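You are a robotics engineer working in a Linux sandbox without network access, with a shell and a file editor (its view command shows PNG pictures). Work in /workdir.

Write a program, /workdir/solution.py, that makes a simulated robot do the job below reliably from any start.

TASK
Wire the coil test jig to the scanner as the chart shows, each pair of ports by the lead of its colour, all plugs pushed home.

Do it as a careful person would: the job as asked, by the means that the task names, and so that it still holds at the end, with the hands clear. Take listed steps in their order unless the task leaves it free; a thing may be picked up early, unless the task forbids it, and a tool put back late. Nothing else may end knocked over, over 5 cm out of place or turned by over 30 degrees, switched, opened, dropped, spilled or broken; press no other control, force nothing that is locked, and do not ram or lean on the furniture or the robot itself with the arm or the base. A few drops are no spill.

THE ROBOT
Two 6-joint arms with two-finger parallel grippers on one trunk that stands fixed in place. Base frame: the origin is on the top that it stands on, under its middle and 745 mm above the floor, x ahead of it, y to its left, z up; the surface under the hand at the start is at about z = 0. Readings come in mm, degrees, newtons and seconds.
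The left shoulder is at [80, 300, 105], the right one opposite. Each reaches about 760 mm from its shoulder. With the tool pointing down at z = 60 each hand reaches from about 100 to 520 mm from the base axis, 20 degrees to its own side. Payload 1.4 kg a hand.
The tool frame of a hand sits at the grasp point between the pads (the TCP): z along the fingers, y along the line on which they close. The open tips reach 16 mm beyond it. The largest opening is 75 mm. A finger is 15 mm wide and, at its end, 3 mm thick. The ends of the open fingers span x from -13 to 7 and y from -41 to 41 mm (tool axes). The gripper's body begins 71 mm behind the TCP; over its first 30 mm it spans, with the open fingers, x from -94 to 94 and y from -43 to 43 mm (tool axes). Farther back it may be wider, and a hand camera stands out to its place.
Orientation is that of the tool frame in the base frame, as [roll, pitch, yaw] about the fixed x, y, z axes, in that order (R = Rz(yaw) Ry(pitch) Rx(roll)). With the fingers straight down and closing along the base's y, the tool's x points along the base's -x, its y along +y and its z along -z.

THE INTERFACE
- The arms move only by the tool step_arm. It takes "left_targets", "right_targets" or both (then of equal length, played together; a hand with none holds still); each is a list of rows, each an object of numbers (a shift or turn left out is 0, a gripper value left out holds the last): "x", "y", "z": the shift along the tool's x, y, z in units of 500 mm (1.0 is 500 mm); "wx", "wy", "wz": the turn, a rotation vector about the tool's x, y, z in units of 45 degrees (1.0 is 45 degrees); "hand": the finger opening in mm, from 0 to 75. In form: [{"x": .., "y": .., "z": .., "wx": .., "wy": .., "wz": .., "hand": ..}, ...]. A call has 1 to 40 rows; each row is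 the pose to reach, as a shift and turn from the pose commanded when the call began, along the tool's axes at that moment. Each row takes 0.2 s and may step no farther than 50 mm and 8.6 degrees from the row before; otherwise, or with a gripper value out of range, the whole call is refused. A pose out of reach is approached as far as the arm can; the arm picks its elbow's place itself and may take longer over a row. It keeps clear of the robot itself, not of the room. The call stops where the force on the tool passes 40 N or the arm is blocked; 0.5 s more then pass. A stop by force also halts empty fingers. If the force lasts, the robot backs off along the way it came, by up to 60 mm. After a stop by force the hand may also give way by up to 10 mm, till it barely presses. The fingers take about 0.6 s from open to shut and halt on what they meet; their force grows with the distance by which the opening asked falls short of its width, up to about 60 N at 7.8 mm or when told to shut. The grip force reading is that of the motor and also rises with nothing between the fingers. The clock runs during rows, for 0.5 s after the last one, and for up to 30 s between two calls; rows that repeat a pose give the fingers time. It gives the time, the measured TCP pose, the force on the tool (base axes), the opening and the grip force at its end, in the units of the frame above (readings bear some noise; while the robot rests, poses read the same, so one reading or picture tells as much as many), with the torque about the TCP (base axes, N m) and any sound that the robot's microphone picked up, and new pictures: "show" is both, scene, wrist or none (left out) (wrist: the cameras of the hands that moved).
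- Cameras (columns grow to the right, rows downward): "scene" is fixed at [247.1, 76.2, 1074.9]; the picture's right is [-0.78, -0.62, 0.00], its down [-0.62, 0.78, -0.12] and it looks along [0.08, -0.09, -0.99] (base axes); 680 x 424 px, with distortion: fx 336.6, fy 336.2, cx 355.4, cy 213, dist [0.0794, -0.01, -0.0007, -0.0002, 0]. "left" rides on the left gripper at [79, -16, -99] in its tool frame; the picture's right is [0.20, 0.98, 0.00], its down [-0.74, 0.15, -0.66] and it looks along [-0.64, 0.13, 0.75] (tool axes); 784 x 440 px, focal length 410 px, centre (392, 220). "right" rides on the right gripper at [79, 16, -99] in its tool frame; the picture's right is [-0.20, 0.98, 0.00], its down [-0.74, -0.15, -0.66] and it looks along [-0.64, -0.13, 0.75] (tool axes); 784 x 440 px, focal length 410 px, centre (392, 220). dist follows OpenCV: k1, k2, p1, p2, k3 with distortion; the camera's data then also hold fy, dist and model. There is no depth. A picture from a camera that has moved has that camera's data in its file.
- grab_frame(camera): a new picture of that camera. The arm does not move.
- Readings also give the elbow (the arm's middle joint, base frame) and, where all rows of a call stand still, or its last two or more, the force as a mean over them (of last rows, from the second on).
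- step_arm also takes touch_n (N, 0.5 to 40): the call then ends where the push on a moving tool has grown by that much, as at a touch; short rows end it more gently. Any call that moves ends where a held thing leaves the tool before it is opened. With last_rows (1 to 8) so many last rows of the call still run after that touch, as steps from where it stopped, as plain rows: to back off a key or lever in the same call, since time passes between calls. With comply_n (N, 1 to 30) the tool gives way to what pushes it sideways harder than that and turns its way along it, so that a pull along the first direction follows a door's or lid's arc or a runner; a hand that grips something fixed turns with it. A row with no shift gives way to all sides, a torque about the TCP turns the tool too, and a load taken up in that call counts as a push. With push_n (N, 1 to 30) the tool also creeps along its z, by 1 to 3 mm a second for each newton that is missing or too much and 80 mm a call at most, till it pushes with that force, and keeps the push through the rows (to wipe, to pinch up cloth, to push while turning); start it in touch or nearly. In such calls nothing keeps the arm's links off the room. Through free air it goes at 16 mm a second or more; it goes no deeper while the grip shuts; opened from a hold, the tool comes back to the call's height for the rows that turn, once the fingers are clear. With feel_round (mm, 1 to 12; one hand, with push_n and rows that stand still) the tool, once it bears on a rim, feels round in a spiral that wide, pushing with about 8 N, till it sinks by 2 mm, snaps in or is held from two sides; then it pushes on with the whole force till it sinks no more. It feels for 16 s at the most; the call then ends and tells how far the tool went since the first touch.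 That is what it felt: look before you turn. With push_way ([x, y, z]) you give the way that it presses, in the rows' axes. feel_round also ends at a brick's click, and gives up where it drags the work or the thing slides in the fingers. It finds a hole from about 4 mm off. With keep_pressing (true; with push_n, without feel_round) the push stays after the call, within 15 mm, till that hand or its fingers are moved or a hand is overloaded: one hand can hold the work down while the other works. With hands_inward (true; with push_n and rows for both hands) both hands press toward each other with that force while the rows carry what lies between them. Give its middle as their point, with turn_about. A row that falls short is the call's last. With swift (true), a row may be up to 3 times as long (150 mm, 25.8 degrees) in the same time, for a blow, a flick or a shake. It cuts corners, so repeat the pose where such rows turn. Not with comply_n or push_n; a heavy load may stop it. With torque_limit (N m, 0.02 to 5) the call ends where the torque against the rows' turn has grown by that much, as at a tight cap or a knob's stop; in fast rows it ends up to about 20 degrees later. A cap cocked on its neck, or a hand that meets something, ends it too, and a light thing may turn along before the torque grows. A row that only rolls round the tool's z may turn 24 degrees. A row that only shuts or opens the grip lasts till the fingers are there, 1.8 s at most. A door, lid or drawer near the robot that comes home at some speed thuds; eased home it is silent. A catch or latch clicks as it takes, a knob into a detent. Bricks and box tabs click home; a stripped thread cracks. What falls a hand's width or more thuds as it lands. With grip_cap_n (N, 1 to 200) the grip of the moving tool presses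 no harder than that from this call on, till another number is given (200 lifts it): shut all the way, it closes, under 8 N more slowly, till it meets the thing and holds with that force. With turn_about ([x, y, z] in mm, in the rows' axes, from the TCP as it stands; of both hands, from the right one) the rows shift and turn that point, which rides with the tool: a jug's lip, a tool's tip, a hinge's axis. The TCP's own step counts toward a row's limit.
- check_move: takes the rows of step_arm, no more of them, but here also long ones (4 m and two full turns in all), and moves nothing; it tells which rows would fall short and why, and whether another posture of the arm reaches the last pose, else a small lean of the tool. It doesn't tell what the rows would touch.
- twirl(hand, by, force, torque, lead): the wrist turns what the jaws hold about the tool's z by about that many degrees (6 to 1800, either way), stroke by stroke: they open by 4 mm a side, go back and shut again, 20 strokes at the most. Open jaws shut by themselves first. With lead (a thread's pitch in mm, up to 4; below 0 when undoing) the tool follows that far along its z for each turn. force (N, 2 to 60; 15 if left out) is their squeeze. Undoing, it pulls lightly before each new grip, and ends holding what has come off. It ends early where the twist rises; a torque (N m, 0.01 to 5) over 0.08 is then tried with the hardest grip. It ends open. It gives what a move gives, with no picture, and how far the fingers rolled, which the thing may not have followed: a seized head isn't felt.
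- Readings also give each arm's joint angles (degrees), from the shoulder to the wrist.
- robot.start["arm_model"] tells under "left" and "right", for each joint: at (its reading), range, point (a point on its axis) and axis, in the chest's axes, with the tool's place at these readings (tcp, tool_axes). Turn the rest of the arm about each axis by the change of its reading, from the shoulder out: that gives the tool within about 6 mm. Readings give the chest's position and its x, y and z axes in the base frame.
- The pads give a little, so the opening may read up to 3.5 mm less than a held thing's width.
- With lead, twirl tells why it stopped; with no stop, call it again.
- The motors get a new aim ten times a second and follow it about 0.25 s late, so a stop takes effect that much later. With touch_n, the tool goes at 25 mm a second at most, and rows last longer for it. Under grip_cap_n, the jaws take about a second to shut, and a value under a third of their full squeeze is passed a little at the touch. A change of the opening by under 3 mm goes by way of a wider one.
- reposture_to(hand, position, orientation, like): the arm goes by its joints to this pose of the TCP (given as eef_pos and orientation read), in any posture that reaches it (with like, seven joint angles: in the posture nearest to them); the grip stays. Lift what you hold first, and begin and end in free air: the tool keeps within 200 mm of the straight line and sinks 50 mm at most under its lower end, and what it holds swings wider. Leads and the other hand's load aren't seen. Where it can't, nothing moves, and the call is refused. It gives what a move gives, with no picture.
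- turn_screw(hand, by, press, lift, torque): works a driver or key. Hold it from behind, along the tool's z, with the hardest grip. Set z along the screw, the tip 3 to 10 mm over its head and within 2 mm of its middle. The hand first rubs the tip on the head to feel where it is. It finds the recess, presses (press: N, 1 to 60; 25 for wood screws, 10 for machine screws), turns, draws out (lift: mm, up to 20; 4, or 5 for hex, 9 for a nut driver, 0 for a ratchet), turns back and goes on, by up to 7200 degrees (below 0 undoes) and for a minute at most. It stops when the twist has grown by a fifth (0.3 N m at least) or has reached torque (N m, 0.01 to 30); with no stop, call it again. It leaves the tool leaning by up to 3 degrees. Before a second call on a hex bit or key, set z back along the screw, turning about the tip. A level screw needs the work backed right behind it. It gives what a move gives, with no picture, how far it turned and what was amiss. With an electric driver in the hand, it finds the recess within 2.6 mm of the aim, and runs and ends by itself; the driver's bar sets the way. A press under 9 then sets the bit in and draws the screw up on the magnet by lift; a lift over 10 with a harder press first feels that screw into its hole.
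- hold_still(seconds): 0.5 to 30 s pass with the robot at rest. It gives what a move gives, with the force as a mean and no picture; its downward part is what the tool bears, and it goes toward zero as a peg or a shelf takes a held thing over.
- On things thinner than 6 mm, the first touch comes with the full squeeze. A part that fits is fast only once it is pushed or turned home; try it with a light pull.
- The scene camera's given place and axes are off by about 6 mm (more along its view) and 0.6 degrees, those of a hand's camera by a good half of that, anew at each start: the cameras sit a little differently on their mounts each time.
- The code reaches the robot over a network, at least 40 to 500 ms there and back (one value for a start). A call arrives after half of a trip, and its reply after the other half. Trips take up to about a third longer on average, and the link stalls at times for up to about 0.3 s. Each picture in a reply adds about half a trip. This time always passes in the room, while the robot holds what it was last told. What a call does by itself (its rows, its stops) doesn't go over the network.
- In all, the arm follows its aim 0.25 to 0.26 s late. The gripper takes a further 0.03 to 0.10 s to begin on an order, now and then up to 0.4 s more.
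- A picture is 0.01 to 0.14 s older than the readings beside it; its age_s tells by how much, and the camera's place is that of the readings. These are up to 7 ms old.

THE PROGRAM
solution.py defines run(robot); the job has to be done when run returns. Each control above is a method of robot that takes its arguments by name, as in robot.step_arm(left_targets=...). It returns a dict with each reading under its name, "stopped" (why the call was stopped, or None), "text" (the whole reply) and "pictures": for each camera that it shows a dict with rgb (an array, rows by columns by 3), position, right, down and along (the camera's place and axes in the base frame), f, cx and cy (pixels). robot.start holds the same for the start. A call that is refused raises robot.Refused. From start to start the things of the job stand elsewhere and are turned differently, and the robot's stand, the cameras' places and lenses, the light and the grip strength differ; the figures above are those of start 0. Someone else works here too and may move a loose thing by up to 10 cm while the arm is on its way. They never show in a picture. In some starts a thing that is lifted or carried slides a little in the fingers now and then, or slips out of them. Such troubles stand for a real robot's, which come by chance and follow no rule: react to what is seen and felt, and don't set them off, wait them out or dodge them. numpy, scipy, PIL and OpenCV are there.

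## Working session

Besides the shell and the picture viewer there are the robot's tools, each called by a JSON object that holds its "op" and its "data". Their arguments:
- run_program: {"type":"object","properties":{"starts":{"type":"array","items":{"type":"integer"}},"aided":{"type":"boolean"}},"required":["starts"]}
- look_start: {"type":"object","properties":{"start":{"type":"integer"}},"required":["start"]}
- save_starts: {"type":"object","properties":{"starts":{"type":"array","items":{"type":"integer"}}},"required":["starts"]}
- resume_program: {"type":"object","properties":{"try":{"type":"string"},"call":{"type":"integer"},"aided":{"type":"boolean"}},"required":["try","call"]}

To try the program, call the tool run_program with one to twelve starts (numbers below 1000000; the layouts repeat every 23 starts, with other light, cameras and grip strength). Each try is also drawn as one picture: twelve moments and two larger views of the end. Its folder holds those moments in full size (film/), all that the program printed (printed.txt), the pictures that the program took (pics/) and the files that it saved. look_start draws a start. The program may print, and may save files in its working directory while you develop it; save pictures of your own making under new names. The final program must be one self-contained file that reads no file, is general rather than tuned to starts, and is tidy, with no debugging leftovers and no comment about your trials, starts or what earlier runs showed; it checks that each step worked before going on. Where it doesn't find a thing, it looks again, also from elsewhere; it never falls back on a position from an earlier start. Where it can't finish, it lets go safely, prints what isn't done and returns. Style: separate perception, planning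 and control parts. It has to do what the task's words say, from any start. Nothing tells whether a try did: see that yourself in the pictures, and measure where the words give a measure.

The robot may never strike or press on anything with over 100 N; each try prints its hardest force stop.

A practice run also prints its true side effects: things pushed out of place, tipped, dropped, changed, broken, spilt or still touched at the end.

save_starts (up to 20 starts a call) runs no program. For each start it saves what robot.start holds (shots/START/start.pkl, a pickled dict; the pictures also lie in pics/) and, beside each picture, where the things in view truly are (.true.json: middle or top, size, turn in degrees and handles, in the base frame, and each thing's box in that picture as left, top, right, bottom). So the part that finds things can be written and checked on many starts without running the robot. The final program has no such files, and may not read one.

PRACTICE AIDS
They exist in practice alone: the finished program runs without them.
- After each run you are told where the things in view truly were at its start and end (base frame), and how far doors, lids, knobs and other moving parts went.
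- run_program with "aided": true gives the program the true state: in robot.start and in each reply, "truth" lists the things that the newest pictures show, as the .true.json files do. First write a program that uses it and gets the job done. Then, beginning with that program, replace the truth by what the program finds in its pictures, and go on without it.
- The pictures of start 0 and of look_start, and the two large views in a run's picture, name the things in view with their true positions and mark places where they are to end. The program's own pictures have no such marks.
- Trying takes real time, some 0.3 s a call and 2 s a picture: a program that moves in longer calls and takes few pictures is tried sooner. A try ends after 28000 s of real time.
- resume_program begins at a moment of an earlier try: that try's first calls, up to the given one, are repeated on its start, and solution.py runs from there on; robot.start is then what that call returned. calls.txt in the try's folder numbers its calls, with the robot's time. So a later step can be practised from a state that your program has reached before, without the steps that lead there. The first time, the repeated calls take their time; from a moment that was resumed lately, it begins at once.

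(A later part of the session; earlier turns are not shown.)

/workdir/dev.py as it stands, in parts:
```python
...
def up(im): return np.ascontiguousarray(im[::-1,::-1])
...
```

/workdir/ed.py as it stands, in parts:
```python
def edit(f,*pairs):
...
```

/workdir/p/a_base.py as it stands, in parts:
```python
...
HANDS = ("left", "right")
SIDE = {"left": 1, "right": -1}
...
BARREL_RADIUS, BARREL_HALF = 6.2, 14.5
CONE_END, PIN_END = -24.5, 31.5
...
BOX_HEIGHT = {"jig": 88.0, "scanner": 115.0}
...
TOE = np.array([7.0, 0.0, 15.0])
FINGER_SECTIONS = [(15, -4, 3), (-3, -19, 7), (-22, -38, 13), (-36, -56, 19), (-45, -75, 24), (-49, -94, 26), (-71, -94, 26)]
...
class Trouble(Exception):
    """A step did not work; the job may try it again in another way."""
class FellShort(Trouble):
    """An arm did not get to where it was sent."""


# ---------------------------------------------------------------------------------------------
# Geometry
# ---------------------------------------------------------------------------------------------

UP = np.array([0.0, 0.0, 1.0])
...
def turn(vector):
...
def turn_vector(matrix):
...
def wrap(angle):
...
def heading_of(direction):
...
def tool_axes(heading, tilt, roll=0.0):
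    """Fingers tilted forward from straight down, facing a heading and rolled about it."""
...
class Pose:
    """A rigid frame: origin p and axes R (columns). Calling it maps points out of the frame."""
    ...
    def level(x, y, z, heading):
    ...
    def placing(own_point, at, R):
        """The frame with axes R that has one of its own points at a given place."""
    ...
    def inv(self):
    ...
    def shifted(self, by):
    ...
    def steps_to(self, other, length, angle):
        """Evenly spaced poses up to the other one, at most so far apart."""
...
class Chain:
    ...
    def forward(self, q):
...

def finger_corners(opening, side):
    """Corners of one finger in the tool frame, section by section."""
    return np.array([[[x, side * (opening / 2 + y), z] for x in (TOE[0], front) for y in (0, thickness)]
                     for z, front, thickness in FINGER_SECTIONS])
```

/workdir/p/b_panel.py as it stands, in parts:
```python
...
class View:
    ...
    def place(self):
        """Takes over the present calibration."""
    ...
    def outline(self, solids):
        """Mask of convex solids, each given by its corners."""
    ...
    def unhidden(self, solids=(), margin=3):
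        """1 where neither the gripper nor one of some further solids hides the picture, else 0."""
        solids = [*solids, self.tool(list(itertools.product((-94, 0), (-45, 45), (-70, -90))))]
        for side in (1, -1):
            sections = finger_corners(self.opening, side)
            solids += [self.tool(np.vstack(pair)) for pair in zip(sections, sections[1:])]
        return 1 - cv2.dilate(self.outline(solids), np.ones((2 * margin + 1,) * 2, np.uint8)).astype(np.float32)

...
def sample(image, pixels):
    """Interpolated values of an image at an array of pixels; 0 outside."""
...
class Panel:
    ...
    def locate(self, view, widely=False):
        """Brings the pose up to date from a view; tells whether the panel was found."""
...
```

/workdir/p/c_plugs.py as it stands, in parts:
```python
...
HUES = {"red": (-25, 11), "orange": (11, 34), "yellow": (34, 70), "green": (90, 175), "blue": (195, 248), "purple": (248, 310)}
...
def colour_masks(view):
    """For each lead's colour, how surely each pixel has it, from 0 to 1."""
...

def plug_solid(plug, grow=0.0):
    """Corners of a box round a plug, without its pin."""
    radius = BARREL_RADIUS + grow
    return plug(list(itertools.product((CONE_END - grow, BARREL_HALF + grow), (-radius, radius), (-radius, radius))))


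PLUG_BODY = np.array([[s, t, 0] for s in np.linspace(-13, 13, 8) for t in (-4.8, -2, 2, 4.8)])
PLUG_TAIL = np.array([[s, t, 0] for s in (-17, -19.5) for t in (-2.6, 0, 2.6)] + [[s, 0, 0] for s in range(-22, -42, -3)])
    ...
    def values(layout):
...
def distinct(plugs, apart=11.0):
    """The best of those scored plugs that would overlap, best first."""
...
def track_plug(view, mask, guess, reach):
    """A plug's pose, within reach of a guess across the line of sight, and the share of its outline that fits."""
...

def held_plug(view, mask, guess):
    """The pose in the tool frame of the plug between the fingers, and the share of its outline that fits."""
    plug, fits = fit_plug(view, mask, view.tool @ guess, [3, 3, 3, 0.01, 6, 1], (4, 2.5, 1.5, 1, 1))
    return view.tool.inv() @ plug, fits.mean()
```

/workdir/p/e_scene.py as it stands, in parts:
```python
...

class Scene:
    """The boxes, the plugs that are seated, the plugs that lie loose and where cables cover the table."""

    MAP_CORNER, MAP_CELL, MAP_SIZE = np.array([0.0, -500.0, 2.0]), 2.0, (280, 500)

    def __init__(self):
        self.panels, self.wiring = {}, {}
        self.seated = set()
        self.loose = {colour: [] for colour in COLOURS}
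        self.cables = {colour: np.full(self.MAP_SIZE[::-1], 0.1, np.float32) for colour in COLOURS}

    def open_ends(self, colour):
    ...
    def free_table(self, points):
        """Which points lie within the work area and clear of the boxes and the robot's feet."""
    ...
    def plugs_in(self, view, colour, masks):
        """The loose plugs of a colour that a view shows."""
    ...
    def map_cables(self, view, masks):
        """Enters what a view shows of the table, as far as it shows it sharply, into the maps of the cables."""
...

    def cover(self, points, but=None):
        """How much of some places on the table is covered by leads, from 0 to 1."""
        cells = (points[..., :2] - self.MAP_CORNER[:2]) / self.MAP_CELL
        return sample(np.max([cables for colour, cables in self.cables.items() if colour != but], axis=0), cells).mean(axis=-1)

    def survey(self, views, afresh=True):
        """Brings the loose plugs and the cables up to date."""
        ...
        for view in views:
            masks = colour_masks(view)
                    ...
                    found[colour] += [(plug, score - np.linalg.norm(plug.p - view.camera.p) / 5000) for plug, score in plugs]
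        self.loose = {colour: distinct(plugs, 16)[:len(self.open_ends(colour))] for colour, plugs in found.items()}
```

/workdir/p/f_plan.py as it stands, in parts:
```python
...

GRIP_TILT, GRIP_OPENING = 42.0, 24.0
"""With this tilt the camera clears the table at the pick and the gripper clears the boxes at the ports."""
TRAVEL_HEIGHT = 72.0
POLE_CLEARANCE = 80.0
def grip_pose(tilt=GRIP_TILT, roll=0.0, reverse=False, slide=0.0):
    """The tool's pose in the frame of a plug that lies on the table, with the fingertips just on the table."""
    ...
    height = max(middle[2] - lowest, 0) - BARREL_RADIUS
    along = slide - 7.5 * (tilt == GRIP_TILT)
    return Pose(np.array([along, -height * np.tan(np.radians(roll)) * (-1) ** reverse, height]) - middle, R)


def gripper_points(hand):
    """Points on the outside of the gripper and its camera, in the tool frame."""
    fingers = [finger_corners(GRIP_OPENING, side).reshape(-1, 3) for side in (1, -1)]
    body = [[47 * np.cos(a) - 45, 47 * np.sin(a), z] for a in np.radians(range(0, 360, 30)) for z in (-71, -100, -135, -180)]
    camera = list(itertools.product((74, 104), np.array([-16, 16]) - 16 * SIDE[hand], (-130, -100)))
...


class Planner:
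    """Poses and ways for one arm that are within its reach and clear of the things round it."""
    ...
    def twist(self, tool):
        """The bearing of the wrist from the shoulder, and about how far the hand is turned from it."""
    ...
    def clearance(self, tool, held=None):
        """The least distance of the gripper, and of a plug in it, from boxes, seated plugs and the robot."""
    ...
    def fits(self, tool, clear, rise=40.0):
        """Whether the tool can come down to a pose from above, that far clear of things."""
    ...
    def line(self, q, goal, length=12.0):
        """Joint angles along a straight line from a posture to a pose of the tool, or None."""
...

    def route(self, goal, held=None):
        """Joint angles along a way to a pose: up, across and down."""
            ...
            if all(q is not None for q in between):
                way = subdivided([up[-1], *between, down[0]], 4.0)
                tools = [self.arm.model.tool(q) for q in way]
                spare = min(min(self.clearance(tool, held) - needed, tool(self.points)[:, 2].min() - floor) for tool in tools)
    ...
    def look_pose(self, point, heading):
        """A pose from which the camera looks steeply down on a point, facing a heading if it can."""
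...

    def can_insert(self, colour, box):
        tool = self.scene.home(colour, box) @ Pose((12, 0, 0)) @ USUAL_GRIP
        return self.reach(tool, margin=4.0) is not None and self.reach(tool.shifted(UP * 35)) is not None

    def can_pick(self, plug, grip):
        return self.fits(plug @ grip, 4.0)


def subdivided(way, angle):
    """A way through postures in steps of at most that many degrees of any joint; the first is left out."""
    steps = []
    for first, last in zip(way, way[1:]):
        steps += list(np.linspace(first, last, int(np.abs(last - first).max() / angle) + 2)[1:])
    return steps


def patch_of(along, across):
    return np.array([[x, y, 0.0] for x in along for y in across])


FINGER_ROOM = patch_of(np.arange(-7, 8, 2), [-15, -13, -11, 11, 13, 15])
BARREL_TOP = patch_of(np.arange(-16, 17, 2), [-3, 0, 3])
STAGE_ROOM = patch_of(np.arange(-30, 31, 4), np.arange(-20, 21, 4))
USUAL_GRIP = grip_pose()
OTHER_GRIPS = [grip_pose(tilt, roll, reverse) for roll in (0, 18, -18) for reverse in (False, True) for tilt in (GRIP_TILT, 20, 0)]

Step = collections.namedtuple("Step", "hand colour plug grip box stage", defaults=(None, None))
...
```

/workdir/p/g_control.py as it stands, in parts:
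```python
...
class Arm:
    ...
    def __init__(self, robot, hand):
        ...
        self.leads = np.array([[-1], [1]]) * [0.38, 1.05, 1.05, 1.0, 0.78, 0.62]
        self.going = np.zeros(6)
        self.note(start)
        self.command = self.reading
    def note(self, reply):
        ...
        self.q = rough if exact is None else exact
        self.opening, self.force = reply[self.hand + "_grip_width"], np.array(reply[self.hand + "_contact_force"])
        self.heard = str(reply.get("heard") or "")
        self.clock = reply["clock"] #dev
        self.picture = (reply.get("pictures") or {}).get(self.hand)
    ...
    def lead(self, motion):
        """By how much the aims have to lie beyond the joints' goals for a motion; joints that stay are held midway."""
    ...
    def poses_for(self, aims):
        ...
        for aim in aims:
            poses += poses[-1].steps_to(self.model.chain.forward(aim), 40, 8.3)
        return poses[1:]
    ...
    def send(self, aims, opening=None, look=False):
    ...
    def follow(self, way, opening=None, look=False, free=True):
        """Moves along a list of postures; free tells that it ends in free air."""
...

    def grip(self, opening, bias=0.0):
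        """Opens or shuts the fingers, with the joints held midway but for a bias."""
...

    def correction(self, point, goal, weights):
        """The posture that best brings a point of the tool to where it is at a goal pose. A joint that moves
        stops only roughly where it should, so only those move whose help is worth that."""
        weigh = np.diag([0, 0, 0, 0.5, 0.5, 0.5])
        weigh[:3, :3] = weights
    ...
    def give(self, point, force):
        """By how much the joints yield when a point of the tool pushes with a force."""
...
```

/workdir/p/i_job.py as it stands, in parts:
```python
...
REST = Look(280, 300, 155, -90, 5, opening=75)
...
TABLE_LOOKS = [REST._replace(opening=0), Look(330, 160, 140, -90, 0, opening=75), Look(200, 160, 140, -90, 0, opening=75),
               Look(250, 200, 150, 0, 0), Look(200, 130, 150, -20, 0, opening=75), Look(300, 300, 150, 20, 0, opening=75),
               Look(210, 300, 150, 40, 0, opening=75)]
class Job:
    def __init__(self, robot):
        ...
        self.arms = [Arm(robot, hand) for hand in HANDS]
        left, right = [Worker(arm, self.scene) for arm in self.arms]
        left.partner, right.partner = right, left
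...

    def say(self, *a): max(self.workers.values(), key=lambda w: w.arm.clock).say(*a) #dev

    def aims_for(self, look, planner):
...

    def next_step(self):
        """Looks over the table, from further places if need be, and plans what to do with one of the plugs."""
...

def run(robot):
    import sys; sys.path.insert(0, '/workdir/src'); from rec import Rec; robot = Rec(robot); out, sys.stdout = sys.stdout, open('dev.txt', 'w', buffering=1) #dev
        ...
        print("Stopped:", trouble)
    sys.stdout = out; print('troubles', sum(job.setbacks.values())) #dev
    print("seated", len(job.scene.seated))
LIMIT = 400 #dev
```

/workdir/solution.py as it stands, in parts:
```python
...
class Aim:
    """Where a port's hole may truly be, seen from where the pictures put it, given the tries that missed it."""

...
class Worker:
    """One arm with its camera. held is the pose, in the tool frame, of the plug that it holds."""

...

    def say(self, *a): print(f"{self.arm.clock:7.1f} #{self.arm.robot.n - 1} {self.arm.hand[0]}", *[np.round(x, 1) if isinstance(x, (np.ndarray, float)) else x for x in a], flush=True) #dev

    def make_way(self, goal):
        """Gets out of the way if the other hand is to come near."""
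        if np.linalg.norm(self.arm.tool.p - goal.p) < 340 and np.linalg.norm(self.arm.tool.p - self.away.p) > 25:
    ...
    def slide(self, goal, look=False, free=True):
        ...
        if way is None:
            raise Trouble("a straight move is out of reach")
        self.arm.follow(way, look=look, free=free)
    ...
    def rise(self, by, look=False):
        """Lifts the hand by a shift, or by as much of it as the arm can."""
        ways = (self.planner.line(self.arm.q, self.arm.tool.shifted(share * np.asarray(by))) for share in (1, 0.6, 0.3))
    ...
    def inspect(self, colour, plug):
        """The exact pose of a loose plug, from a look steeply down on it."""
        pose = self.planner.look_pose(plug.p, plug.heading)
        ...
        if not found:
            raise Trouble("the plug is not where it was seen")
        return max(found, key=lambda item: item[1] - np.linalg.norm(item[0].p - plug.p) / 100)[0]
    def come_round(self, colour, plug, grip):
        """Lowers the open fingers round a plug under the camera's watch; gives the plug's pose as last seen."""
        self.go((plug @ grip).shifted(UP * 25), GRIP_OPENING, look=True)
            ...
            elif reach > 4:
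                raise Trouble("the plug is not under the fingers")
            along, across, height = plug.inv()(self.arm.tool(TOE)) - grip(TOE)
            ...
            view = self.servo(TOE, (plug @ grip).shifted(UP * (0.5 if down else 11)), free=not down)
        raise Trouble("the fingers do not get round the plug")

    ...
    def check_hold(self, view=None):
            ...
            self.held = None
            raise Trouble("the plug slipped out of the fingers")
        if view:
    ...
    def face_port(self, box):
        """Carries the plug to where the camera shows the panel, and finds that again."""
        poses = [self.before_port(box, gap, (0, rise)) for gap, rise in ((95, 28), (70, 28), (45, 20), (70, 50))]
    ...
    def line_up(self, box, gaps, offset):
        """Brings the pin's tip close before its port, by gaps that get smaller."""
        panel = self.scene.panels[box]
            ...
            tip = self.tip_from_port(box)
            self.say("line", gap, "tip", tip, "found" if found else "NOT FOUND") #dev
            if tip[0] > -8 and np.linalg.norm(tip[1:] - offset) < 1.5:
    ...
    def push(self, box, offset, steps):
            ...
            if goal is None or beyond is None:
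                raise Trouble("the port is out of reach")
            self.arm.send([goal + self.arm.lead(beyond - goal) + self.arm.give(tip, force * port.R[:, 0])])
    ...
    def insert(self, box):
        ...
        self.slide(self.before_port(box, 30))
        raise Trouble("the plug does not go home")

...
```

View /workdir/v/a.png

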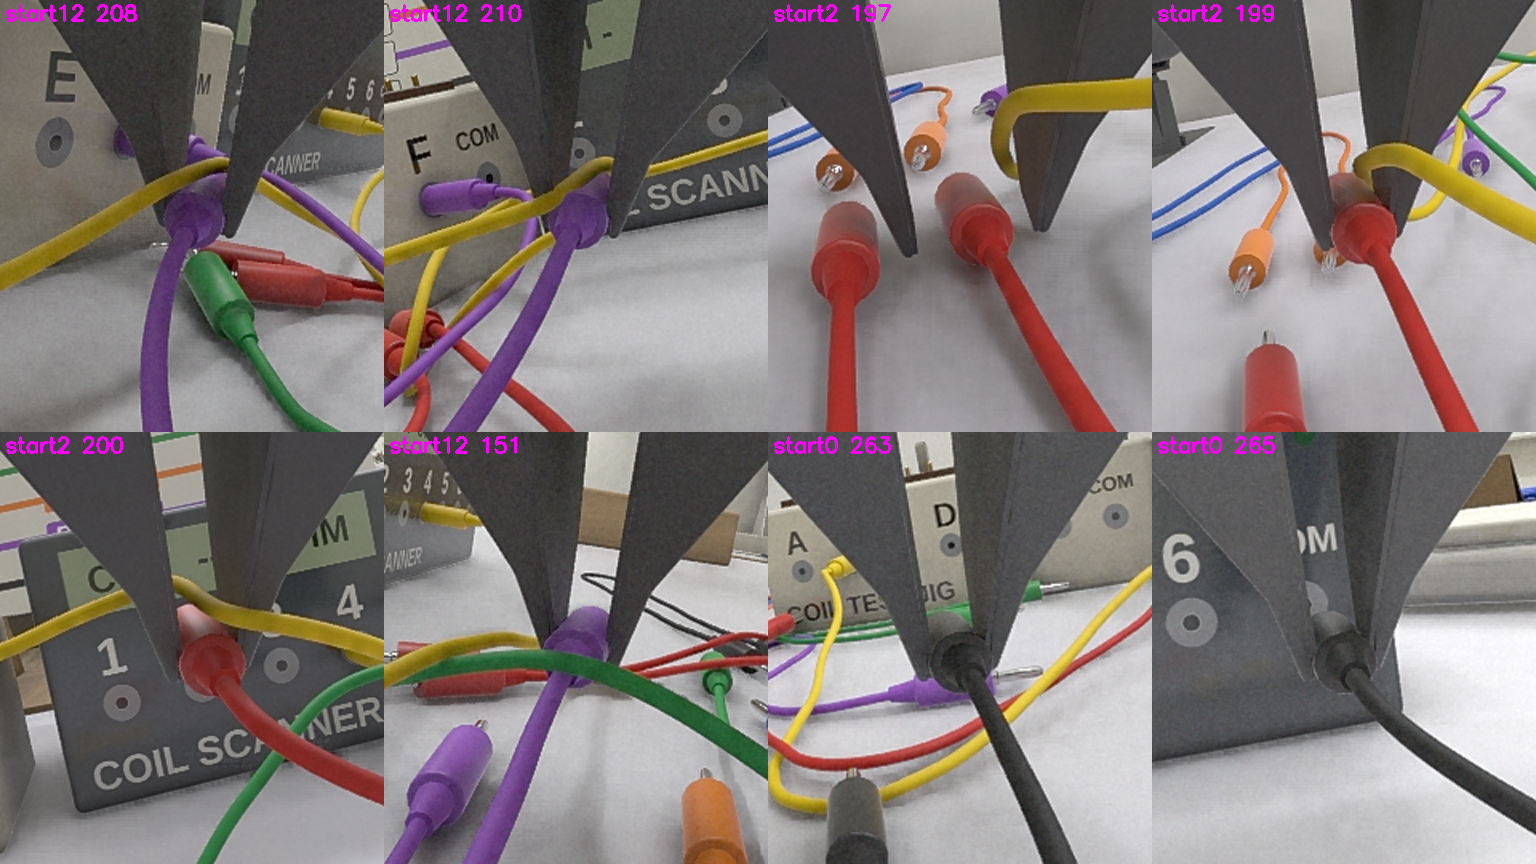

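```bash
cd /workdir; export OMP_NUM_THREADS=1; cp -r p p_018; cat > e1.py <<'E'
from ed import edit
edit('a_base.py',
('''    """An arm did not get to where it was sent."""
''','''    """An arm did not get to where it was sent."""


class NotThere(Trouble):
    """A closer look shows no plug where one was seen."""
'''),
('''def finger_corners(opening, side):''','''def finger_solids(opening):
    """Corners of the convex parts of both fingers in the tool frame, from the tips up."""
    fingers = [finger_corners(opening, side) for side in (1, -1)]
    return [np.vstack(finger[k:k + 2]) for k in range(len(FINGER_SECTIONS) - 1) for finger in fingers]


def finger_corners(opening, side):'''))
edit('b_panel.py',
(('        solids = [*solids, self.tool(list','        return 1 - cv2.dilate'),
'''        body = list(itertools.product((-94, 0), (-45, 45), (-70, -90)))
        solids = [*solids, *map(self.tool, [body, *finger_solids(self.opening)])]
'''))
edit('c_plugs.py',
(('def plug_solid(','PLUG_BODY ='),''),
('''def held_plug(view, mask, guess):''','''def fingers_fouled(view, masks, colour):
    """Whether the cable of another lead runs across the fingers, so that it may be caught between them."""
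    fingers = cv2.erode(view.outline(map(view.tool, finger_solids(view.opening + 1.5)[:4])), np.ones((8, 8), np.uint8))
    strays = [cv2.erode(masks[other], np.ones((4, 4), np.uint8)) * fingers for other in HUES if other != colour]
    view.foul = max(np.sum(stray) for stray in strays) #dev
    return max(np.sum(stray) for stray in strays) > 25


def held_plug(view, mask, guess):'''))
edit('e_scene.py',
('''        self.seated = set()
''','''        self.seated, self.phantoms = set(), []
'''),
('''    def cover(self, points, but=None):''','''    def cable_spots(self, colour, near, reach):
        """Places within reach of a point where a lead's cable lies clear of all else, as scored poses along it."""
        rows, columns = np.nonzero(self.cables[colour] > 0.6)
        spots = self.MAP_CORNER + self.MAP_CELL * np.c_[columns, rows, 0 * rows]
        spots = spots[(np.linalg.norm(spots - near, axis=1) < reach) & self.free_table(spots)][:3000]
        if not len(spots):
            return []
        headings = np.arange(0, 180, 12)
        laid = lambda patch: (spots[:, None, None] + patch @ turn(np.outer(-headings, UP))).reshape(len(spots), -1, 3)
        cells = (laid(CABLE_LINE)[..., :2] - self.MAP_CORNER[:2]) / self.MAP_CELL
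        along = sample(self.cables[colour], cells).reshape(len(spots), len(headings), -1).mean(axis=2)
        best = along.argmax(axis=1)
        poses = [Pose.level(*spot, headings[k]) for spot, k in zip(spots, best)]
        scores = along.max(axis=1) - 4 * self.cover(np.array([pose(CABLE_ROOM) for pose in poses]))
        return [(pose, score) for pose, score in zip(poses, scores) if score > 0.3]

    def cover(self, points, but=None):'''),
('''class Scene:''','''def patch_of(along, across):
    return np.array([[x, y, 0.0] for x in along for y in across])


CABLE_LINE = patch_of(np.arange(-10, 11, 2), [0])
CABLE_ROOM = patch_of(np.arange(-10, 11, 2), [-14, -11, -8, -6, 6, 8, 11, 14])


class Scene:'''),
(('        self.loose = {colour: distinct(plugs, 16)',None),
'''        for colour, plugs in found.items():
            phantoms = [place for other, place in self.phantoms if other == colour]
            real = [item for item in plugs if all(np.linalg.norm(item[0].p - place) > 15 for place in phantoms)]
            self.loose[colour] = distinct(real, 11)[:len(self.open_ends(colour))]
'''))
edit('f_plan.py',
(('GRIP_TILT, GRIP_OPENING =','TRAVEL_HEIGHT'),
'''GRIP_TILT, PORT_TILT = 44.5, 42.0
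"""With these tilts the camera clears the table at the pick and the gripper clears the boxes at the ports."""
GRIP_OPENING = 24.0
'''),
('7.5 * (tilt == GRIP_TILT)','7.5 * (tilt >= PORT_TILT)'),
('''    fingers = [finger_corners(GRIP_OPENING, side).reshape(-1, 3) for side in (1, -1)]
''','''    fingers = [finger_corners(GRIP_OPENING, side) for side in (1, -1)]
    fingers = [np.linspace(finger[:-1], finger[1:], 3, endpoint=False).reshape(-1, 3) for finger in fingers]
'''),
('''                way = subdivided([up[-1], *between, down[0]], 4.0)
''','''                way = self.paced([up[-1], *between, down[0]])
'''),
('''    def route(self, goal, held=None):''','''    def paced(self, corners):
        """A way through postures, the first left out, in steps as long as a row may be, but shorter at its ends."""
        tools = [self.arm.model.tool(q) for q in corners]
        sizes = [max(np.linalg.norm(b.p - a.p) / 38, np.linalg.norm(turn_vector(a.R.T @ b.R)) / 7.4, 1e-6) for a, b in zip(tools, tools[1:])]
        marks = np.cumsum([0, *np.maximum(sizes, np.abs(np.diff(corners, axis=0)).max(axis=1) / 8)])
        stops = [*np.linspace(0.5, marks[-1] - 0.4, int(marks[-1] + 1.1)), marks[-1]] if marks[-1] > 1 else [marks[-1]]
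        return list(np.transpose([np.interp(stops, marks, angles) for angles in np.transpose(corners)]))

    def route(self, goal, held=None):'''),
(('    def can_insert(','Step ='),
'''    def can_insert(self, colour, box):
        tool = self.scene.home(colour, box) @ Pose((12, 0, 0)) @ PORT_GRIP
        return self.reach(tool, margin=4.0) is not None and self.reach(tool.shifted(UP * 35)) is not None


FINGER_ROOM = patch_of(np.arange(-7, 8, 2), [-15, -13, -11, 11, 13, 15])
BARREL_TOP = patch_of(np.arange(-16, 17, 2), [-3, 0, 3])
PIN_ROOM = patch_of(np.arange(16, 37, 2), [-3, 0, 3])
STAGE_ROOM = patch_of(np.arange(-30, 31, 4), np.arange(-20, 21, 4))
USUAL_GRIP, PORT_GRIP = grip_pose(), grip_pose(PORT_TILT)
BARREL_GRIPS = [grip_pose(tilt, roll, reverse) for roll in (0, 18, -18) for reverse in (False, True) for tilt in (GRIP_TILT, 20, 0)]
CABLE_GRIPS = [grip_pose(tilt, 0, reverse) for tilt in (0, 20, 38) for reverse in (False, True)]


'''),
(('Step = ',None),
'''Step = collections.namedtuple("Step", "hand colour plug grip box stage by_cable", defaults=(None, None, False))
"""What to do with a loose plug: plug it into a box, or lay it at a stage, which is a better place.
A plug that is taken by its cable is reckoned to lie in line with the gripped piece."""


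def best_slide(scene, plug):
    """Where along a plug the fingers meet the fewest cables, and how covered that place is."""
    slides = np.array([0, -2.0, 2.0])
    covers = scene.cover(plug(FINGER_ROOM + np.outer(slides - 6, [1, 0, 0])[:, None]))
    best = np.argmin(covers + 0.03 * np.abs(slides))
    return slides[best], covers[best]


def crowding(scene, colour, plug):
    """How much other things lie over and beside a plug; from 1 on, the fingers cannot take it alone."""
    return max(scene.cover(plug(BARREL_TOP)[None], but=colour)[0] / 0.07, best_slide(scene, plug)[1] / 0.3)


def stages(scene, colour, plug):
    """Places to lay a plug down, each with a cost that is low where the table is clear and the way is short."""
    poses = [Pose.level(x, y, BARREL_RADIUS, heading) for x in range(200, 361, 20) for y in range(-240, 241, 20)
             for heading in (0, -15, 15, -30, 30, -50, 50, -75, 75, -100, 100)]
    for box in set(BOX_HEIGHT) - set(scene.open_ends(colour)):
        tail = scene.home(colour, box)([CONE_END, 0, 0])
        poses = [pose for pose in poses if np.linalg.norm(pose([CONE_END - 30, 0, 0]) - tail) < 350]
    places = np.array([pose(STAGE_ROOM) for pose in poses])
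    costs = 10 * scene.cover(places, but=colour) + 3 * scene.cover(places)
    return poses, costs + [np.linalg.norm(pose.p - plug.p) / 1000 + abs(wrap(pose.heading - plug.heading)) / 150 for pose in poses]


class Strategy:
    """Chooses the next step, and learns from the steps that did not work."""

    def __init__(self, planners, scene):
        self.planners, self.scene = planners, scene
        self.failed = []

    def failures_at(self, colour, plug):
        return sum(step.colour == colour and np.linalg.norm(place - plug.p) < 30 for step, place in self.failed)

    def ranked_plugs(self):
        """The loose plugs: leads that are begun first, then those that lie free and near the boxes.
        The black lead comes late, since its cable does not show against the fingers."""
        def cost(colour, plug, score):
            begun = len(self.scene.open_ends(colour)) == 1
            setbacks = sum(step.colour == colour for step, _ in self.failed) / 3 + self.failures_at(colour, plug) / 2
            return (min(crowding(self.scene, colour, plug), 1.2) - plug.p[0] / 150 - 3.5 * begun - 4 * min(score, 0.75)
                    + 1.5 * (colour == "black") + setbacks)

        plugs = [(colour, plug, score) for colour, found in self.scene.loose.items() for plug, score in found]
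        return [item[:2] for item in sorted(plugs, key=lambda item: cost(*item))]

    def hands_for(self, plug):
        return sorted(HANDS, key=lambda hand: SIDE[hand] * (plug.heading - plug.p[1] / 4))

    def inserters(self, colour):
        """Which hand is to plug a lead into which box: the pairs within reach that have not failed more than others."""
        pairs = [(hand, box) for hand in HANDS for box in self.scene.open_ends(colour) if self.planners[hand].can_insert(colour, box)]
        counts = [sum((step.hand, step.box, step.colour) == (*pair, colour) for step, _ in self.failed) for pair in pairs]
        return [pair for pair, count in zip(pairs, counts) if count <= min(counts) + 1]

    def direct(self, colour, plug):
        """A step in which one arm picks a plug up and plugs it in, or None."""
        grip = grip_pose(slide=best_slide(self.scene, plug)[0])
        for hand in self.hands_for(plug):
            boxes = [box for inserter, box in self.inserters(colour) if inserter == hand]
            if boxes and self.planners[hand].fits(plug @ grip, 4.0):
                return Step(hand, colour, plug, grip, box=max(boxes, key=lambda box: SIDE[hand] * self.scene.home(colour, box).p[1]))
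        return None

    def move(self, colour, holds, by_cable=False):
        """A step that lays a plug where it can be picked up for a port, or else for a further move; or None.
        Holds are the plug's pose and a grip on it, best first."""
        steps = (Step(hand, colour, plug, grip, by_cable=by_cable) for plug, grip in holds for hand in self.hands_for(plug)
                 if self.planners[hand].fits(plug @ grip, 4.0))
        steps = list(itertools.islice(steps, 3))
        for takers in [self.planners[hand] for hand in dict(self.inserters(colour))], self.planners.values():
            for step in steps if takers else ():
                giver = self.planners[step.hand]
                poses, costs = stages(self.scene, colour, step.plug)
                spare = lambda planner, tool: 115 - abs(planner.twist(tool)[1])
                giving = np.array([spare(giver, pose @ step.grip) * (np.linalg.norm(pose.p - step.plug.p) > 50 * by_cable) for pose in poses])
                taking = np.array([max(spare(taker, pose @ USUAL_GRIP) for taker in takers) for pose in poses])
                order = np.argsort(costs + np.maximum(70 - taking, 0) / 25)
                for stage in [poses[k] for k in order if giving[k] > 0 and taking[k] > 10][:150]:
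                    if giver.fits(stage @ step.grip, 15.0) and any(taker.fits(stage @ USUAL_GRIP, 15.0) for taker in takers):
                        return step._replace(stage=stage)
        return None

    def by_barrel(self, colour, plug):
        return self.direct(colour, plug) or self.move(colour, [(plug, grip) for grip in BARREL_GRIPS])

    def by_cable(self, colour, plug):
        """A step that draws a plug out by a clear piece of its cable, or None."""
        spots = []
        for spot, score in self.scene.cable_spots(colour, plug([CONE_END, 0, 0]), 150):
            back, aside, _ = -plug.inv()(spot.p)
            bearing = heading_of(plug([CONE_END - 0.3 * (back + CONE_END), 0, 0]) - spot.p)
            spot = spot @ Pose.level(0, 0, 0, 180 * (abs(wrap(spot.heading - bearing)) > 90))
            astray = abs(wrap(spot.heading - bearing)) / 60 + abs(aside) / (10 + max(back, 0) / 2) + 2 * (back < 33)
            spots.append((spot, score - astray - np.hypot(back, aside) / 120))
        holds = []
        for spot, _ in distinct(sorted(spots, key=lambda item: -item[1])[:400], 8)[:6]:
            length = np.linalg.norm(spot.p - plug.p)
            trailing = Pose.level(*spot([length, 0, 0])[:2], BARREL_RADIUS, spot.heading)
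            holds += [(trailing, Pose((-length, 0, 0)) @ grip) for grip in CABLE_GRIPS]
        return self.move(colour, holds, by_cable=True)

    def plan(self, colour, plug):
        """The step for a loose plug, or None. One that is hemmed in is drawn out; after a failure the other way is tried."""
        hemmed_in = (crowding(self.scene, colour, plug) > 1) != (self.failures_at(colour, plug) % 2 == 1)
        first, second = (self.by_cable, self.by_barrel) if hemmed_in else (self.by_barrel, self.by_cable)
        return first(colour, plug) or second(colour, plug)
'''))
edit('g_control.py',
('''        self.going = np.zeros(6)
''','''        self.going, self.heard = np.zeros(6), ""
'''),
('''        self.opening, self.force = reply[self.hand + "_grip_width"], np.array(reply[self.hand + "_contact_force"])
        self.heard = str(reply.get("heard") or "")
''','''        self.opening = reply[self.hand + "_grip_width"]
        self.force = np.array(reply[self.hand + "_contact_force"]); self.torque = np.array(reply[self.hand + "_torque"]) #dev
        self.heard += str(reply.get("heard") or "")
'''),
('''    def grip(self, opening, bias=0.0):''','''    def travel(self, way, opening=None, look=False, leg=np.inf):
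        """Follows a way through free air in legs of some length; goes back by a leg if something holds the hand back."""
        places = np.array([self.model.tool(q).p for q in way])
        gone = np.cumsum(np.linalg.norm(np.diff([self.tool.p, *places], axis=0), axis=1))
        count = max(int(np.ceil(gone[-1] / leg)), 1)
        ends = sorted({*np.searchsorted(gone, gone[-1] * np.arange(1, count) / count) + 1, len(way)})
        for first, last in zip([0] + ends, ends):
            start = self.q
            if last < len(way):
                self.send(self.aims_for(way[first:last])[:-3], opening)
            else:
                self.follow(way[first:], opening, look)
            lag = np.linalg.norm(self.tool.p - places[last - 1]) #dev
            if lag > 9: print("   lag", round(lag), last < len(way), flush=True) #dev
            if np.linalg.norm(self.tool.p - places[last - 1]) > 24:
                self.follow([start], free=False)
                raise Trouble("something holds the hand back")

    def grip(self, opening, bias=0.0):'''),
('''    def correction(self, point, goal, weights):''','''    def correction(self, point, goal, weights=np.eye(3), turn_weight=0.5):'''),
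('np.diag([0, 0, 0, 0.5, 0.5, 0.5])','np.eye(6) * turn_weight'),
('steps_to(self.model.chain.forward(aim), 40, 8.3)','steps_to(self.model.chain.forward(aim), 48, 8.5)'),
)
E
python e1.py && cat > p/h_skills.py <<'E'
from g_control import *


# ---------------------------------------------------------------------------------------------
# Control: what one arm does with a plug
# ---------------------------------------------------------------------------------------------

PIN_LENGTH = PIN_END - BARREL_HALF
PIN_TIP = np.array([PIN_END, 0.0, 0.0])


class Hand:
    """One arm with its camera. held is the pose, in the tool frame, of the plug that it holds."""

    def __init__(self, arm, scene):
        self.arm, self.scene, self.planner = arm, scene, Planner(arm, scene)
        self.partner = self.held = self.colour = self.origin = self.width = None
        self.away = Pose((262, 392 * SIDE[arm.hand], 160), tool_axes(-68 * SIDE[arm.hand], 5))

    def say(self, *a): print(f"{self.arm.clock:7.1f} #{self.arm.robot.n - 1} {self.arm.hand[0]}", *[np.round(x, 1) if isinstance(x, (np.ndarray, float)) else x for x in a], flush=True) #dev

    def make_way(self, goal):
        """Gets out of the way if the other hand is to come near."""
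        if np.linalg.norm(self.arm.tool.p - goal.p) < 340 and np.linalg.norm(self.arm.tool.p - self.away.p) > 25:
            self.arm.travel(self.planner.route(self.away))

    def go(self, goal, opening=None, look=False):
        """Goes to a pose by a clear way; a plug is carried in short legs, so that a snagged cable is felt in time."""
        leg = np.inf if self.held is None else 110
        self.partner.make_way(goal)
        try:
            self.arm.travel(self.planner.route(goal, self.held), opening, look, leg)
        except FellShort:
            self.partner.make_way(self.partner.arm.tool)
            self.arm.travel(self.planner.route(goal, self.held), opening, look, leg)

    def slide(self, goal, look=False, free=True):
        way = self.planner.line(self.arm.q, goal)
        if way is None:
            raise Trouble("a straight move is out of reach")
        if free:
            self.arm.travel(way, look=look)
        else:
            self.arm.follow(way, look=look, free=False)

    def servo(self, point, goal, free=True, look=True, **weights):
        """A short move that brings a point of the tool to where it is at a goal pose."""
        if np.linalg.norm(goal(point) - self.arm.tool(point)) > 22:
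            self.slide(goal, look, free)
        else:
            self.arm.follow([self.arm.correction(point, goal, **weights)], look=look, free=free)

    def rise(self, by, look=False):
        """Lifts the hand by a shift, or by as much of it as the arm can."""
        ways = (self.planner.line(self.arm.q, self.arm.tool.shifted(share * np.asarray(by))) for share in (1, 0.6, 0.3))
        self.arm.follow(next(filter(None, ways), [self.arm.q]), look=look)

    def inspect(self, colour, plug):
        """The exact pose of a loose plug, from a look steeply down on it."""
        pose = self.planner.look_pose(plug.p, plug.heading)
        if pose is None:
            return plug
        self.go(pose, 40, look=True)
        view = self.arm.view()
        masks = colour_masks(view)
        self.scene.map_cables(view, masks)
        found = self.scene.plugs_in(view, colour, masks)
        self.say("inspect", [(p.p.round(0).tolist(), round(p.heading), round(float(s), 2)) for p, s in found]) #dev
        if not found:
            raise NotThere("the plug is not where it was seen")
        return max(found, key=lambda item: item[1] - np.linalg.norm(item[0].p - plug.p) / 60)[0]

    def come_round(self, plug, grip):
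        """Lowers the open fingers round a plug under the camera's watch; gives the plug's pose as last seen."""
        self.go((plug @ grip).shifted(UP * 25), GRIP_OPENING, look=True)
        reach = 8
        for tries_left in range(7, -1, -1):
            view = self.arm.view()
            seen, share = track_plug(view, colour_masks(view)[self.colour], plug, reach)
            moved = plug.inv()(seen.p) #dev
            if share > 0.3:
                plug, reach = Pose.level(*seen.p, seen.heading), 4
            elif reach > 4:
                raise Trouble("the plug is not under the fingers")
            along, across, height = plug.inv()(self.arm.tool(TOE)) - grip(TOE)
            self.say("track", moved, "share", round(share, 2), "miss", np.array([along, across, height])) #dev
            in_line = abs(along) < 3.5 and abs(across) < 4
            if in_line and height < (3.2 if tries_left > 4 else 5.5):
                return plug
            down = height < 15 and (in_line or height > 6) and abs(across) < 5
            self.servo(TOE, (plug @ grip).shifted(UP * (0.5 if down else 11)), free=not down)
        raise Trouble("the fingers do not get round the plug")

    def close_on(self, held, widths):
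        """Shuts the fingers, with their tips bearing lightly on the table, on a thing of a width between two bounds."""
        lower = self.arm.correction(TOE, self.arm.tool.shifted(-UP * 6)) - self.arm.q
        self.arm.grip(0, bias=0.25 * lower + 0.6 * (self.arm.lead(lower) - self.arm.lead(0 * lower)))
        self.say("gripped", self.arm.opening) #dev
        if not widths[0] < self.arm.opening < widths[1]:
            self.let_go()
            raise Trouble("the fingers did not close on the one thing alone")
        self.held, self.origin, self.width = held, self.arm.tool, self.arm.opening

    def pick(self, step):
        """Takes a plug by its barrel and lifts it, out from under any cable that lies over its pin."""
        self.colour = step.colour
        plug = self.come_round(step.plug, step.grip)
        held = self.arm.tool.inv() @ plug
        pitch = turn_vector(step.grip.R @ held.R)[1]
        self.close_on(Pose(held.p * [1, 0, 1], step.grip.R.T @ turn([0, pitch, 0])) @ Pose((-1.5, 0, 0)), (9.5, 12.5))
        back = self.arm.tool.shifted(plug.R @ [-30, 0, 8])
        if self.scene.cover(plug(PIN_ROOM)[None], but=self.colour)[0] > 0.08 and self.planner.fits(back, 4.0):
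            self.say("draw back") #dev
            self.slide(back)
        self.rise(UP * 35, look=True)
        self.check_hold(self.arm.view())

    def pick_by_cable(self, step):
        self.colour, tool = step.colour, step.plug @ step.grip
        self.go(tool.shifted(UP * 25), 19)
        self.servo(TOE, tool.shifted(UP * 10), look=False)
        self.slide(tool.shifted(-UP * 2), free=False)
        self.close_on(step.grip.inv(), (0.8, 5.5))
        self.rise(UP * 25, look=True)
        self.check_hold(self.arm.view(), measure=False)

    def check_hold(self, view=None, measure=True):
        """Makes sure that the plug is still held, and nothing else with it; notes how it sits if a view shows that well."""
        if self.arm.opening < 0.6 * self.width:
            self.held = None
            raise Trouble("the plug slipped out of the fingers")
        if view:
            masks = colour_masks(view)
            if fingers_fouled(view, masks, self.colour):
                raise Trouble("another cable is caught in the fingers")
            held, share = held_plug(view, masks[self.colour], self.held) if measure else (None, 0)
            if measure: self.say("  held", (self.held.inv() @ held)(PIN_TIP) - PIN_TIP, turn_vector(self.held.R.T @ held.R), "share", round(share, 2), "w", self.arm.opening, "foul", int(view.foul)) #dev
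            if share > 0.33:
                self.held = held

    def let_go(self, opening=GRIP_OPENING):
        self.arm.grip(opening)
        self.held = None
        self.rise(UP * 30)

    def lay(self, tool, run=0):
        """Lays the held plug on the table, with the tool at a pose. It is drawn there lengthwise,
        by up to a run, so that its cable does not swing it round."""
        starts = [tool @ self.held @ Pose((-run * share, 0, 20)) @ self.held.inv() for share in (1, 0.75, 0.5, 0.25, 0)]
        self.go(next((pose for pose in starts if self.planner.fits(pose, 10.0)), starts[-1]))
        self.check_hold()
        if run:
            self.slide(tool.shifted(UP * 15))
        self.slide(tool.shifted(UP * 1.5), free=False)
        self.let_go(30)

    def put_back(self):
        """Lays what the hand holds where it came from, or failing that lets go of it low over the table."""
        if self.held is not None:
            with contextlib.suppress(Trouble):
                self.lay(self.origin)
        if self.held is not None:
            lows = (self.arm.tool.shifted(UP * (height - self.arm.tool(TOE)[2])) for height in (8, 25, 45))
            with contextlib.suppress(Trouble):
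                self.slide(next((low for low in lows if self.planner.clearance(low, self.held) > 4), self.arm.tool), free=False)
            self.let_go(30)


class Aim:
    """Where a port's hole may truly be, seen from where the pictures put it, given the tries that missed it."""

    OFFSETS = np.array(list(itertools.product(np.arange(-6, 6.1, 0.5), repeat=2)))
    CATCH = 1.7

    def __init__(self):
        self.odds = (1 + np.sum((self.OFFSETS / [1.3, 2.0]) ** 2, axis=1) / 4) ** -3

    def catches(self, offsets):
        return 1 / (1 + (np.linalg.norm(np.atleast_2d(offsets)[:, None] - self.OFFSETS, axis=2) / self.CATCH) ** 6)

    def best(self):
        return self.OFFSETS[np.argmax(self.catches(self.OFFSETS) @ self.odds)]

    def missed(self, offsets):
        self.odds *= 1 - 0.9 * self.catches(offsets).max(axis=0)


class Insertion:
    """Plugs the plug that a hand holds into its port of a box."""

    NOSE_DOWN = 1.5
    """A held plug's outline makes it seem to point lower than it does, by about this angle."""

    def __init__(self, hand, box):
        self.hand, self.arm, self.box, self.panel = hand, hand.arm, box, hand.scene.panels[box]
        self.aim, self.drift, self.face_depth = Aim(), np.zeros(2), 1.0

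    @property
    def port(self):
        return self.hand.scene.home(self.hand.colour, self.box) @ Pose((BARREL_HALF, 0, 0))

    def tip(self):
        """The pin's tip: its depth in the port and its offset from the port's middle."""
        return self.port.inv()(self.arm.tool(self.hand.held(PIN_TIP)))

    def pose(self, depth, offset=(0, 0), R=None):
        return Pose.placing(self.hand.held(PIN_TIP), self.port([depth, *offset]), self.in_line() if R is None else R)

    def in_line(self):
        """The tool's axes that put the pin as well in line with the port as the box leaves room for."""
        lean = turn_vector(self.hand.held.R.T @ PORT_GRIP.R.T) + [0, self.NOSE_DOWN, 0]
        for most in np.arange(12, -7, -1.5):
            R = self.port.R @ turn(np.clip(lean, [-4, -7, -4], [4, most, 4])) @ PORT_GRIP.R
            if self.hand.planner.clearance(self.pose(PIN_LENGTH, R=R)) > 2:
                break
        if abs(lean[1] - np.clip(lean[1], -7, most)) > 4:
            raise Trouble("the plug sits askew in the fingers")
        return R

    def face_port(self):
        """Carries the plug to where the camera shows the panel, and finds that again."""
        poses = [self.pose(-gap, (0, rise)) for gap, rise in ((95, 28), (70, 28), (45, 20), (70, 50))]
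        for pose in [pose for pose in poses if self.hand.planner.reach(pose) is not None]:
            self.hand.go(pose, look=True)
            view = self.arm.view()
            self.hand.check_hold(view)
            before = self.panel.pose #dev
            if self.panel.locate(view, widely=True):
                self.hand.say("panel", before.inv()(self.panel.pose.p), turn_vector(before.R.T @ self.panel.pose.R)) #dev
                return
        raise Trouble(f"the {self.box} is not in sight")

    def line_up(self, gaps, offset):
        """Brings the pin's tip close before its port, by gaps that get smaller."""
        for gap in gaps:
            self.hand.servo(self.hand.held(PIN_TIP), self.pose(-gap, offset + [0, 3 * (gap > 20)]),
                            weights=np.diag([0.5, 1, 1]) @ self.port.R.T, turn_weight=1.5 if gap > 10 else 0.7)
            view = self.arm.view()
            self.hand.check_hold(view if gap > 10 else None)
            found = self.panel.locate(view, widely=gap > 10)
            if not found and gap > 20:
                raise Trouble(f"the {self.box} is not in sight")
            tip = self.tip()
            self.hand.say("line", gap, "tip", tip, "lean", turn_vector(self.arm.tool.R @ self.in_line().T), "found" if found else "NOT FOUND") #dev
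            if tip[0] > -8 and np.linalg.norm(tip[1:] - offset) < 1.8:
                break

    def press(self, depth, offset, force, R, leans=()):
        """Aims the pin at a depth and presses with a further force, by way of some leans; gives where the tip gets to."""
        def posture(at, lean=(0, 0)):
            q = self.hand.planner.reach(self.pose(at, offset, turn(self.port.R @ [0, *lean]) @ R), self.arm.q, margin=0.0)
            if q is None:
                raise Trouble("the port is out of reach")
            return q

        beyond = self.arm.lead(posture(depth + 2) - posture(depth)) + self.arm.give(self.hand.held(PIN_TIP), force * self.port.R[:, 0])
        self.arm.send([posture(depth, lean) + beyond for lean in [*leans, (0, 0)]])
        self.hand.say("  push", depth, force, len(leans), self.tip(), "F", self.arm.force, "lean", turn_vector(self.arm.tool.R @ self.in_line().T), self.arm.opening, self.arm.heard) #dev
        self.hand.check_hold()
        return self.tip()

    def enters(self, offset):
        """Feels whether the pin goes into the hole, steering it toward an offset on the way."""
        R, path = self.arm.tool.R, []
        for depth, force in ((-1.5, 0), (1, 0), (3.5, 0), (6.5, 1.5), (9.5, 3), (12, 4)):
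            for _ in range(3 if depth < 2 else 1):
                path.append(self.press(depth, offset + self.drift, force, R))
                miss = path[-1][1:] - offset
                self.drift = np.clip(self.drift - 0.6 * miss * (np.abs(miss) > 1) * (depth < 5), -6, 6)
                if np.linalg.norm(miss) < 2.2:
                    break
            if path[-1][0] > self.face_depth + 6.5:
                return True
            if depth - path[-1][0] > 7:
                break
        self.face_depth = max(min(self.face_depth, path[-1][0] - 1.5), -4)
        self.aim.missed([tip[1:] for tip in path if tip[0] > path[-1][0] - 1.5])
        return False

    def snaps_home(self):
        """Pushes a pin that has entered on, rocking it where it sticks, until it is heard to snap in."""
        start = tip = self.tip()
        R, force, stalls = self.in_line(), 4.0, 0
        self.arm.heard = ""
        while stalls < 6 and tip[0] < start[0] + 17:
            leans = [(1.5 + stalls / 2) * np.array([np.cos(a), np.sin(a)]) for a in np.radians(range(0, 361, 60))] if stalls > 1 else []
            before, tip = tip, self.press(tip[0] + 3, start[1:], force, R, leans)
            if "snap" in self.arm.heard:
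                return True
            stalls += tip[0] - before[0] < 1.3
            force = min(force + (2.5 if force < 7 or tip[0] - before[0] < 1.3 else 0), 13)
        self.aim.missed([start[1:]])
        return False

    def draw_out(self, gap):
        """Takes the pin straight back to a gap before the panel."""
        self.arm.send([self.arm.q + self.arm.lead(np.zeros(6))])
        depth = self.tip()[0]
        if depth > -gap + 5:
            self.hand.slide(self.arm.tool.shifted(self.port.R[:, 0] * (-gap - depth)), free=False)

    def goes_home(self):
        gaps, pushes = (32, 15, 5, 5), 0
        for _ in range(9):
            offset = self.aim.best()
            self.line_up(gaps, offset)
            entered = self.enters(offset)
            if entered and self.snaps_home():
                return True
            self.hand.say("MISSED", offset, entered) #dev
            pushes += entered
            if pushes > 2:
                break
            if entered:
                self.draw_out(14)
            gaps = (13, 5, 5)
        return False

    def run(self):
        """Ends with the plug home and let go, or else raises Trouble with the plug clear of the port."""
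        self.face_port()
        self.arm.heard = ""
        try:
            home = self.goes_home()
        except Trouble as trouble:
            self.hand.say("in port:", trouble) #dev
            home = "snap" in self.arm.heard and self.tip()[0] > PIN_LENGTH - 8
        if not home:
            self.draw_out(25) if self.hand.held is not None else self.hand.let_go()
            raise Trouble("the plug does not go home")
        self.arm.grip(20)
        self.hand.held = None
        self.hand.rise(self.port.R @ [-10, 0, 28])
E
cat > e2.py <<'E'
from ed import edit
edit('i_job.py',
(('        left, right = [Worker','    def say('),
'''        left, right = [Hand(arm, self.scene) for arm in self.arms]
        left.partner, right.partner = right, left
        self.hands = {"left": left, "right": right}
        self.planners = {name: hand.planner for name, hand in self.hands.items()}
        self.strategy = Strategy(self.planners, self.scene)

'''),
('max(self.workers.values()','max(self.hands.values()'),
(('    def next_step(','def run('),
'''    def next_plug(self):
        """Looks over the table, from further places if need be, for a plug that something can be done with."""
        self.scene.survey(self.look(REST))
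        for look in TABLE_LOOKS + [None]:
            begun = [colour for colour in self.scene.wiring if len(self.scene.open_ends(colour)) == 1]
            self.say("loose", ' '.join(c[:3] + ''.join('(%d,%d,%d;%.2f)' % (*p.p[:2], p.heading, s) for p, s in f) for c, f in self.scene.loose.items() if f)) #dev
            if look is not TABLE_LOOKS[0] or all(self.scene.loose[colour] for colour in begun):
                for colour, plug in self.strategy.ranked_plugs():
                    step = self.strategy.plan(colour, plug)
                    if step:
                        return step.hand, colour, plug
                    self.say("no plan", colour, plug.p) #dev
            if look:
                self.scene.survey(self.look(look), afresh=False)
        return None

    def deal_with(self, name, colour, plug):
        """Has a hand look closely at a plug, then plugs it in or lays it at a better place."""
        step = Step(name, colour, plug, None)
        try:
            for looked in (False, True):
                plug = self.hands[name].inspect(colour, plug)
                step = self.strategy.plan(colour, plug) or step
                if step.hand == name or looked:
                    break
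                self.hands[name].make_way(plug)
                name = step.hand
            self.say("step", step.hand, colour, plug.p, plug.heading, step.box, step.stage and (step.stage.p[:2], round(step.stage.heading)), "CABLE" * step.by_cable, "crowd", crowding(self.scene, colour, plug), step.grip and step.grip.p) #dev
            self.carry_out(step)
        except NotThere:
            self.say("TROUBLE not there", colour, plug.p) #dev
            self.scene.phantoms.append((colour, plug.p))
        except Trouble as trouble:
            self.say("TROUBLE", trouble) #dev
            self.strategy.failed.append((step, plug.p))
            self.hands[step.hand].put_back()

    def carry_out(self, step):
        hand = self.hands[step.hand]
        if step.grip is None:
            raise Trouble("the plug cannot be gripped where it lies")
        hand.pick_by_cable(step) if step.by_cable else hand.pick(step)
        if step.box:
            Insertion(hand, step.box).run()
            self.say("SEATED", step.colour, step.box) #dev
            self.scene.seated.add((step.colour, step.box))
        else:
            hand.lay(step.stage @ hand.held.inv(), -60 if step.by_cable else 110)

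    def wire(self):
        for _ in range(70):
            if len(self.scene.seated) == 2 * len(self.scene.wiring):
                break
            if max(a.clock for a in self.arms) > LIMIT: break #dev
            try:
                found = self.next_plug()
                if found:
                    self.deal_with(*found)
                elif self.scene.phantoms:
                    self.scene.phantoms.clear()
                else:
                    break
            except Trouble as trouble:
                self.say("TROUBLE outer", trouble) #dev
        self.look(REST)


'''),
("print('troubles', sum(job.setbacks.values()))","print('troubles', len(job.strategy.failed))"))
E
python e2.py; python build.py dev LIMIT=520; cat t15.py; python -m pyflakes solution.py 2>&1 | head
```

```text
1695 lines
from dev import *
from g_control import *
import time
np.set_printoptions(precision=1)
for t,r,rv in ((42,0,0),(20,0,0),(0,0,0),(0,18,0),(20,18,1)):
    g=grip_pose(t,r,rv); print(t,r,rv,g.p,g(TOE),g.inv().p, g([[0,0,0],[0,0,15]]))
class R: 
    class Refused(Exception): pass
for s in (0,12,21,10):
    V,M,P=survey(s,ids=(1,2,3)); r=R(); r.start=load(s); A={h:Arm(r,h) for h in HANDS}
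    sc=Scene(); sc.panels=P; sc.wiring={c:dict(jig=a,scanner=b) for c,(a,b) in FIXED.items()}
    PL={h:Planner(A[h],sc) for h,o in zip(HANDS,HANDS[::-1])}
    for h in HANDS: A[h].model.set_errors(M[h].errors); A[h].q=PL[h].reach(Pose((280,300*SIDE[h],140),tool_axes(-90*SIDE[h],5)),margin=-9); print(A[h].q)
    t=time.time(); sc.survey(list(V.values())); print(s,'survey',time.time()-t)
    for c,p in ranked_plugs(sc,collections.Counter()):
        t=time.time(); st=plan_step(PL,sc,c,p); t1=time.time()
        if st: w=PL[st.hand].route(PL[st.hand].look_pose(p.p,p.heading))
        print('  ',c,p.p[:2],round(p.heading),st and (st.hand,st.box,st.stage and (st.stage.p[:2],st.stage.heading)),len(w),'%.2f %.2f'%(t1-t,time.time()-t1))
python3.13: No module named pyflakes
```

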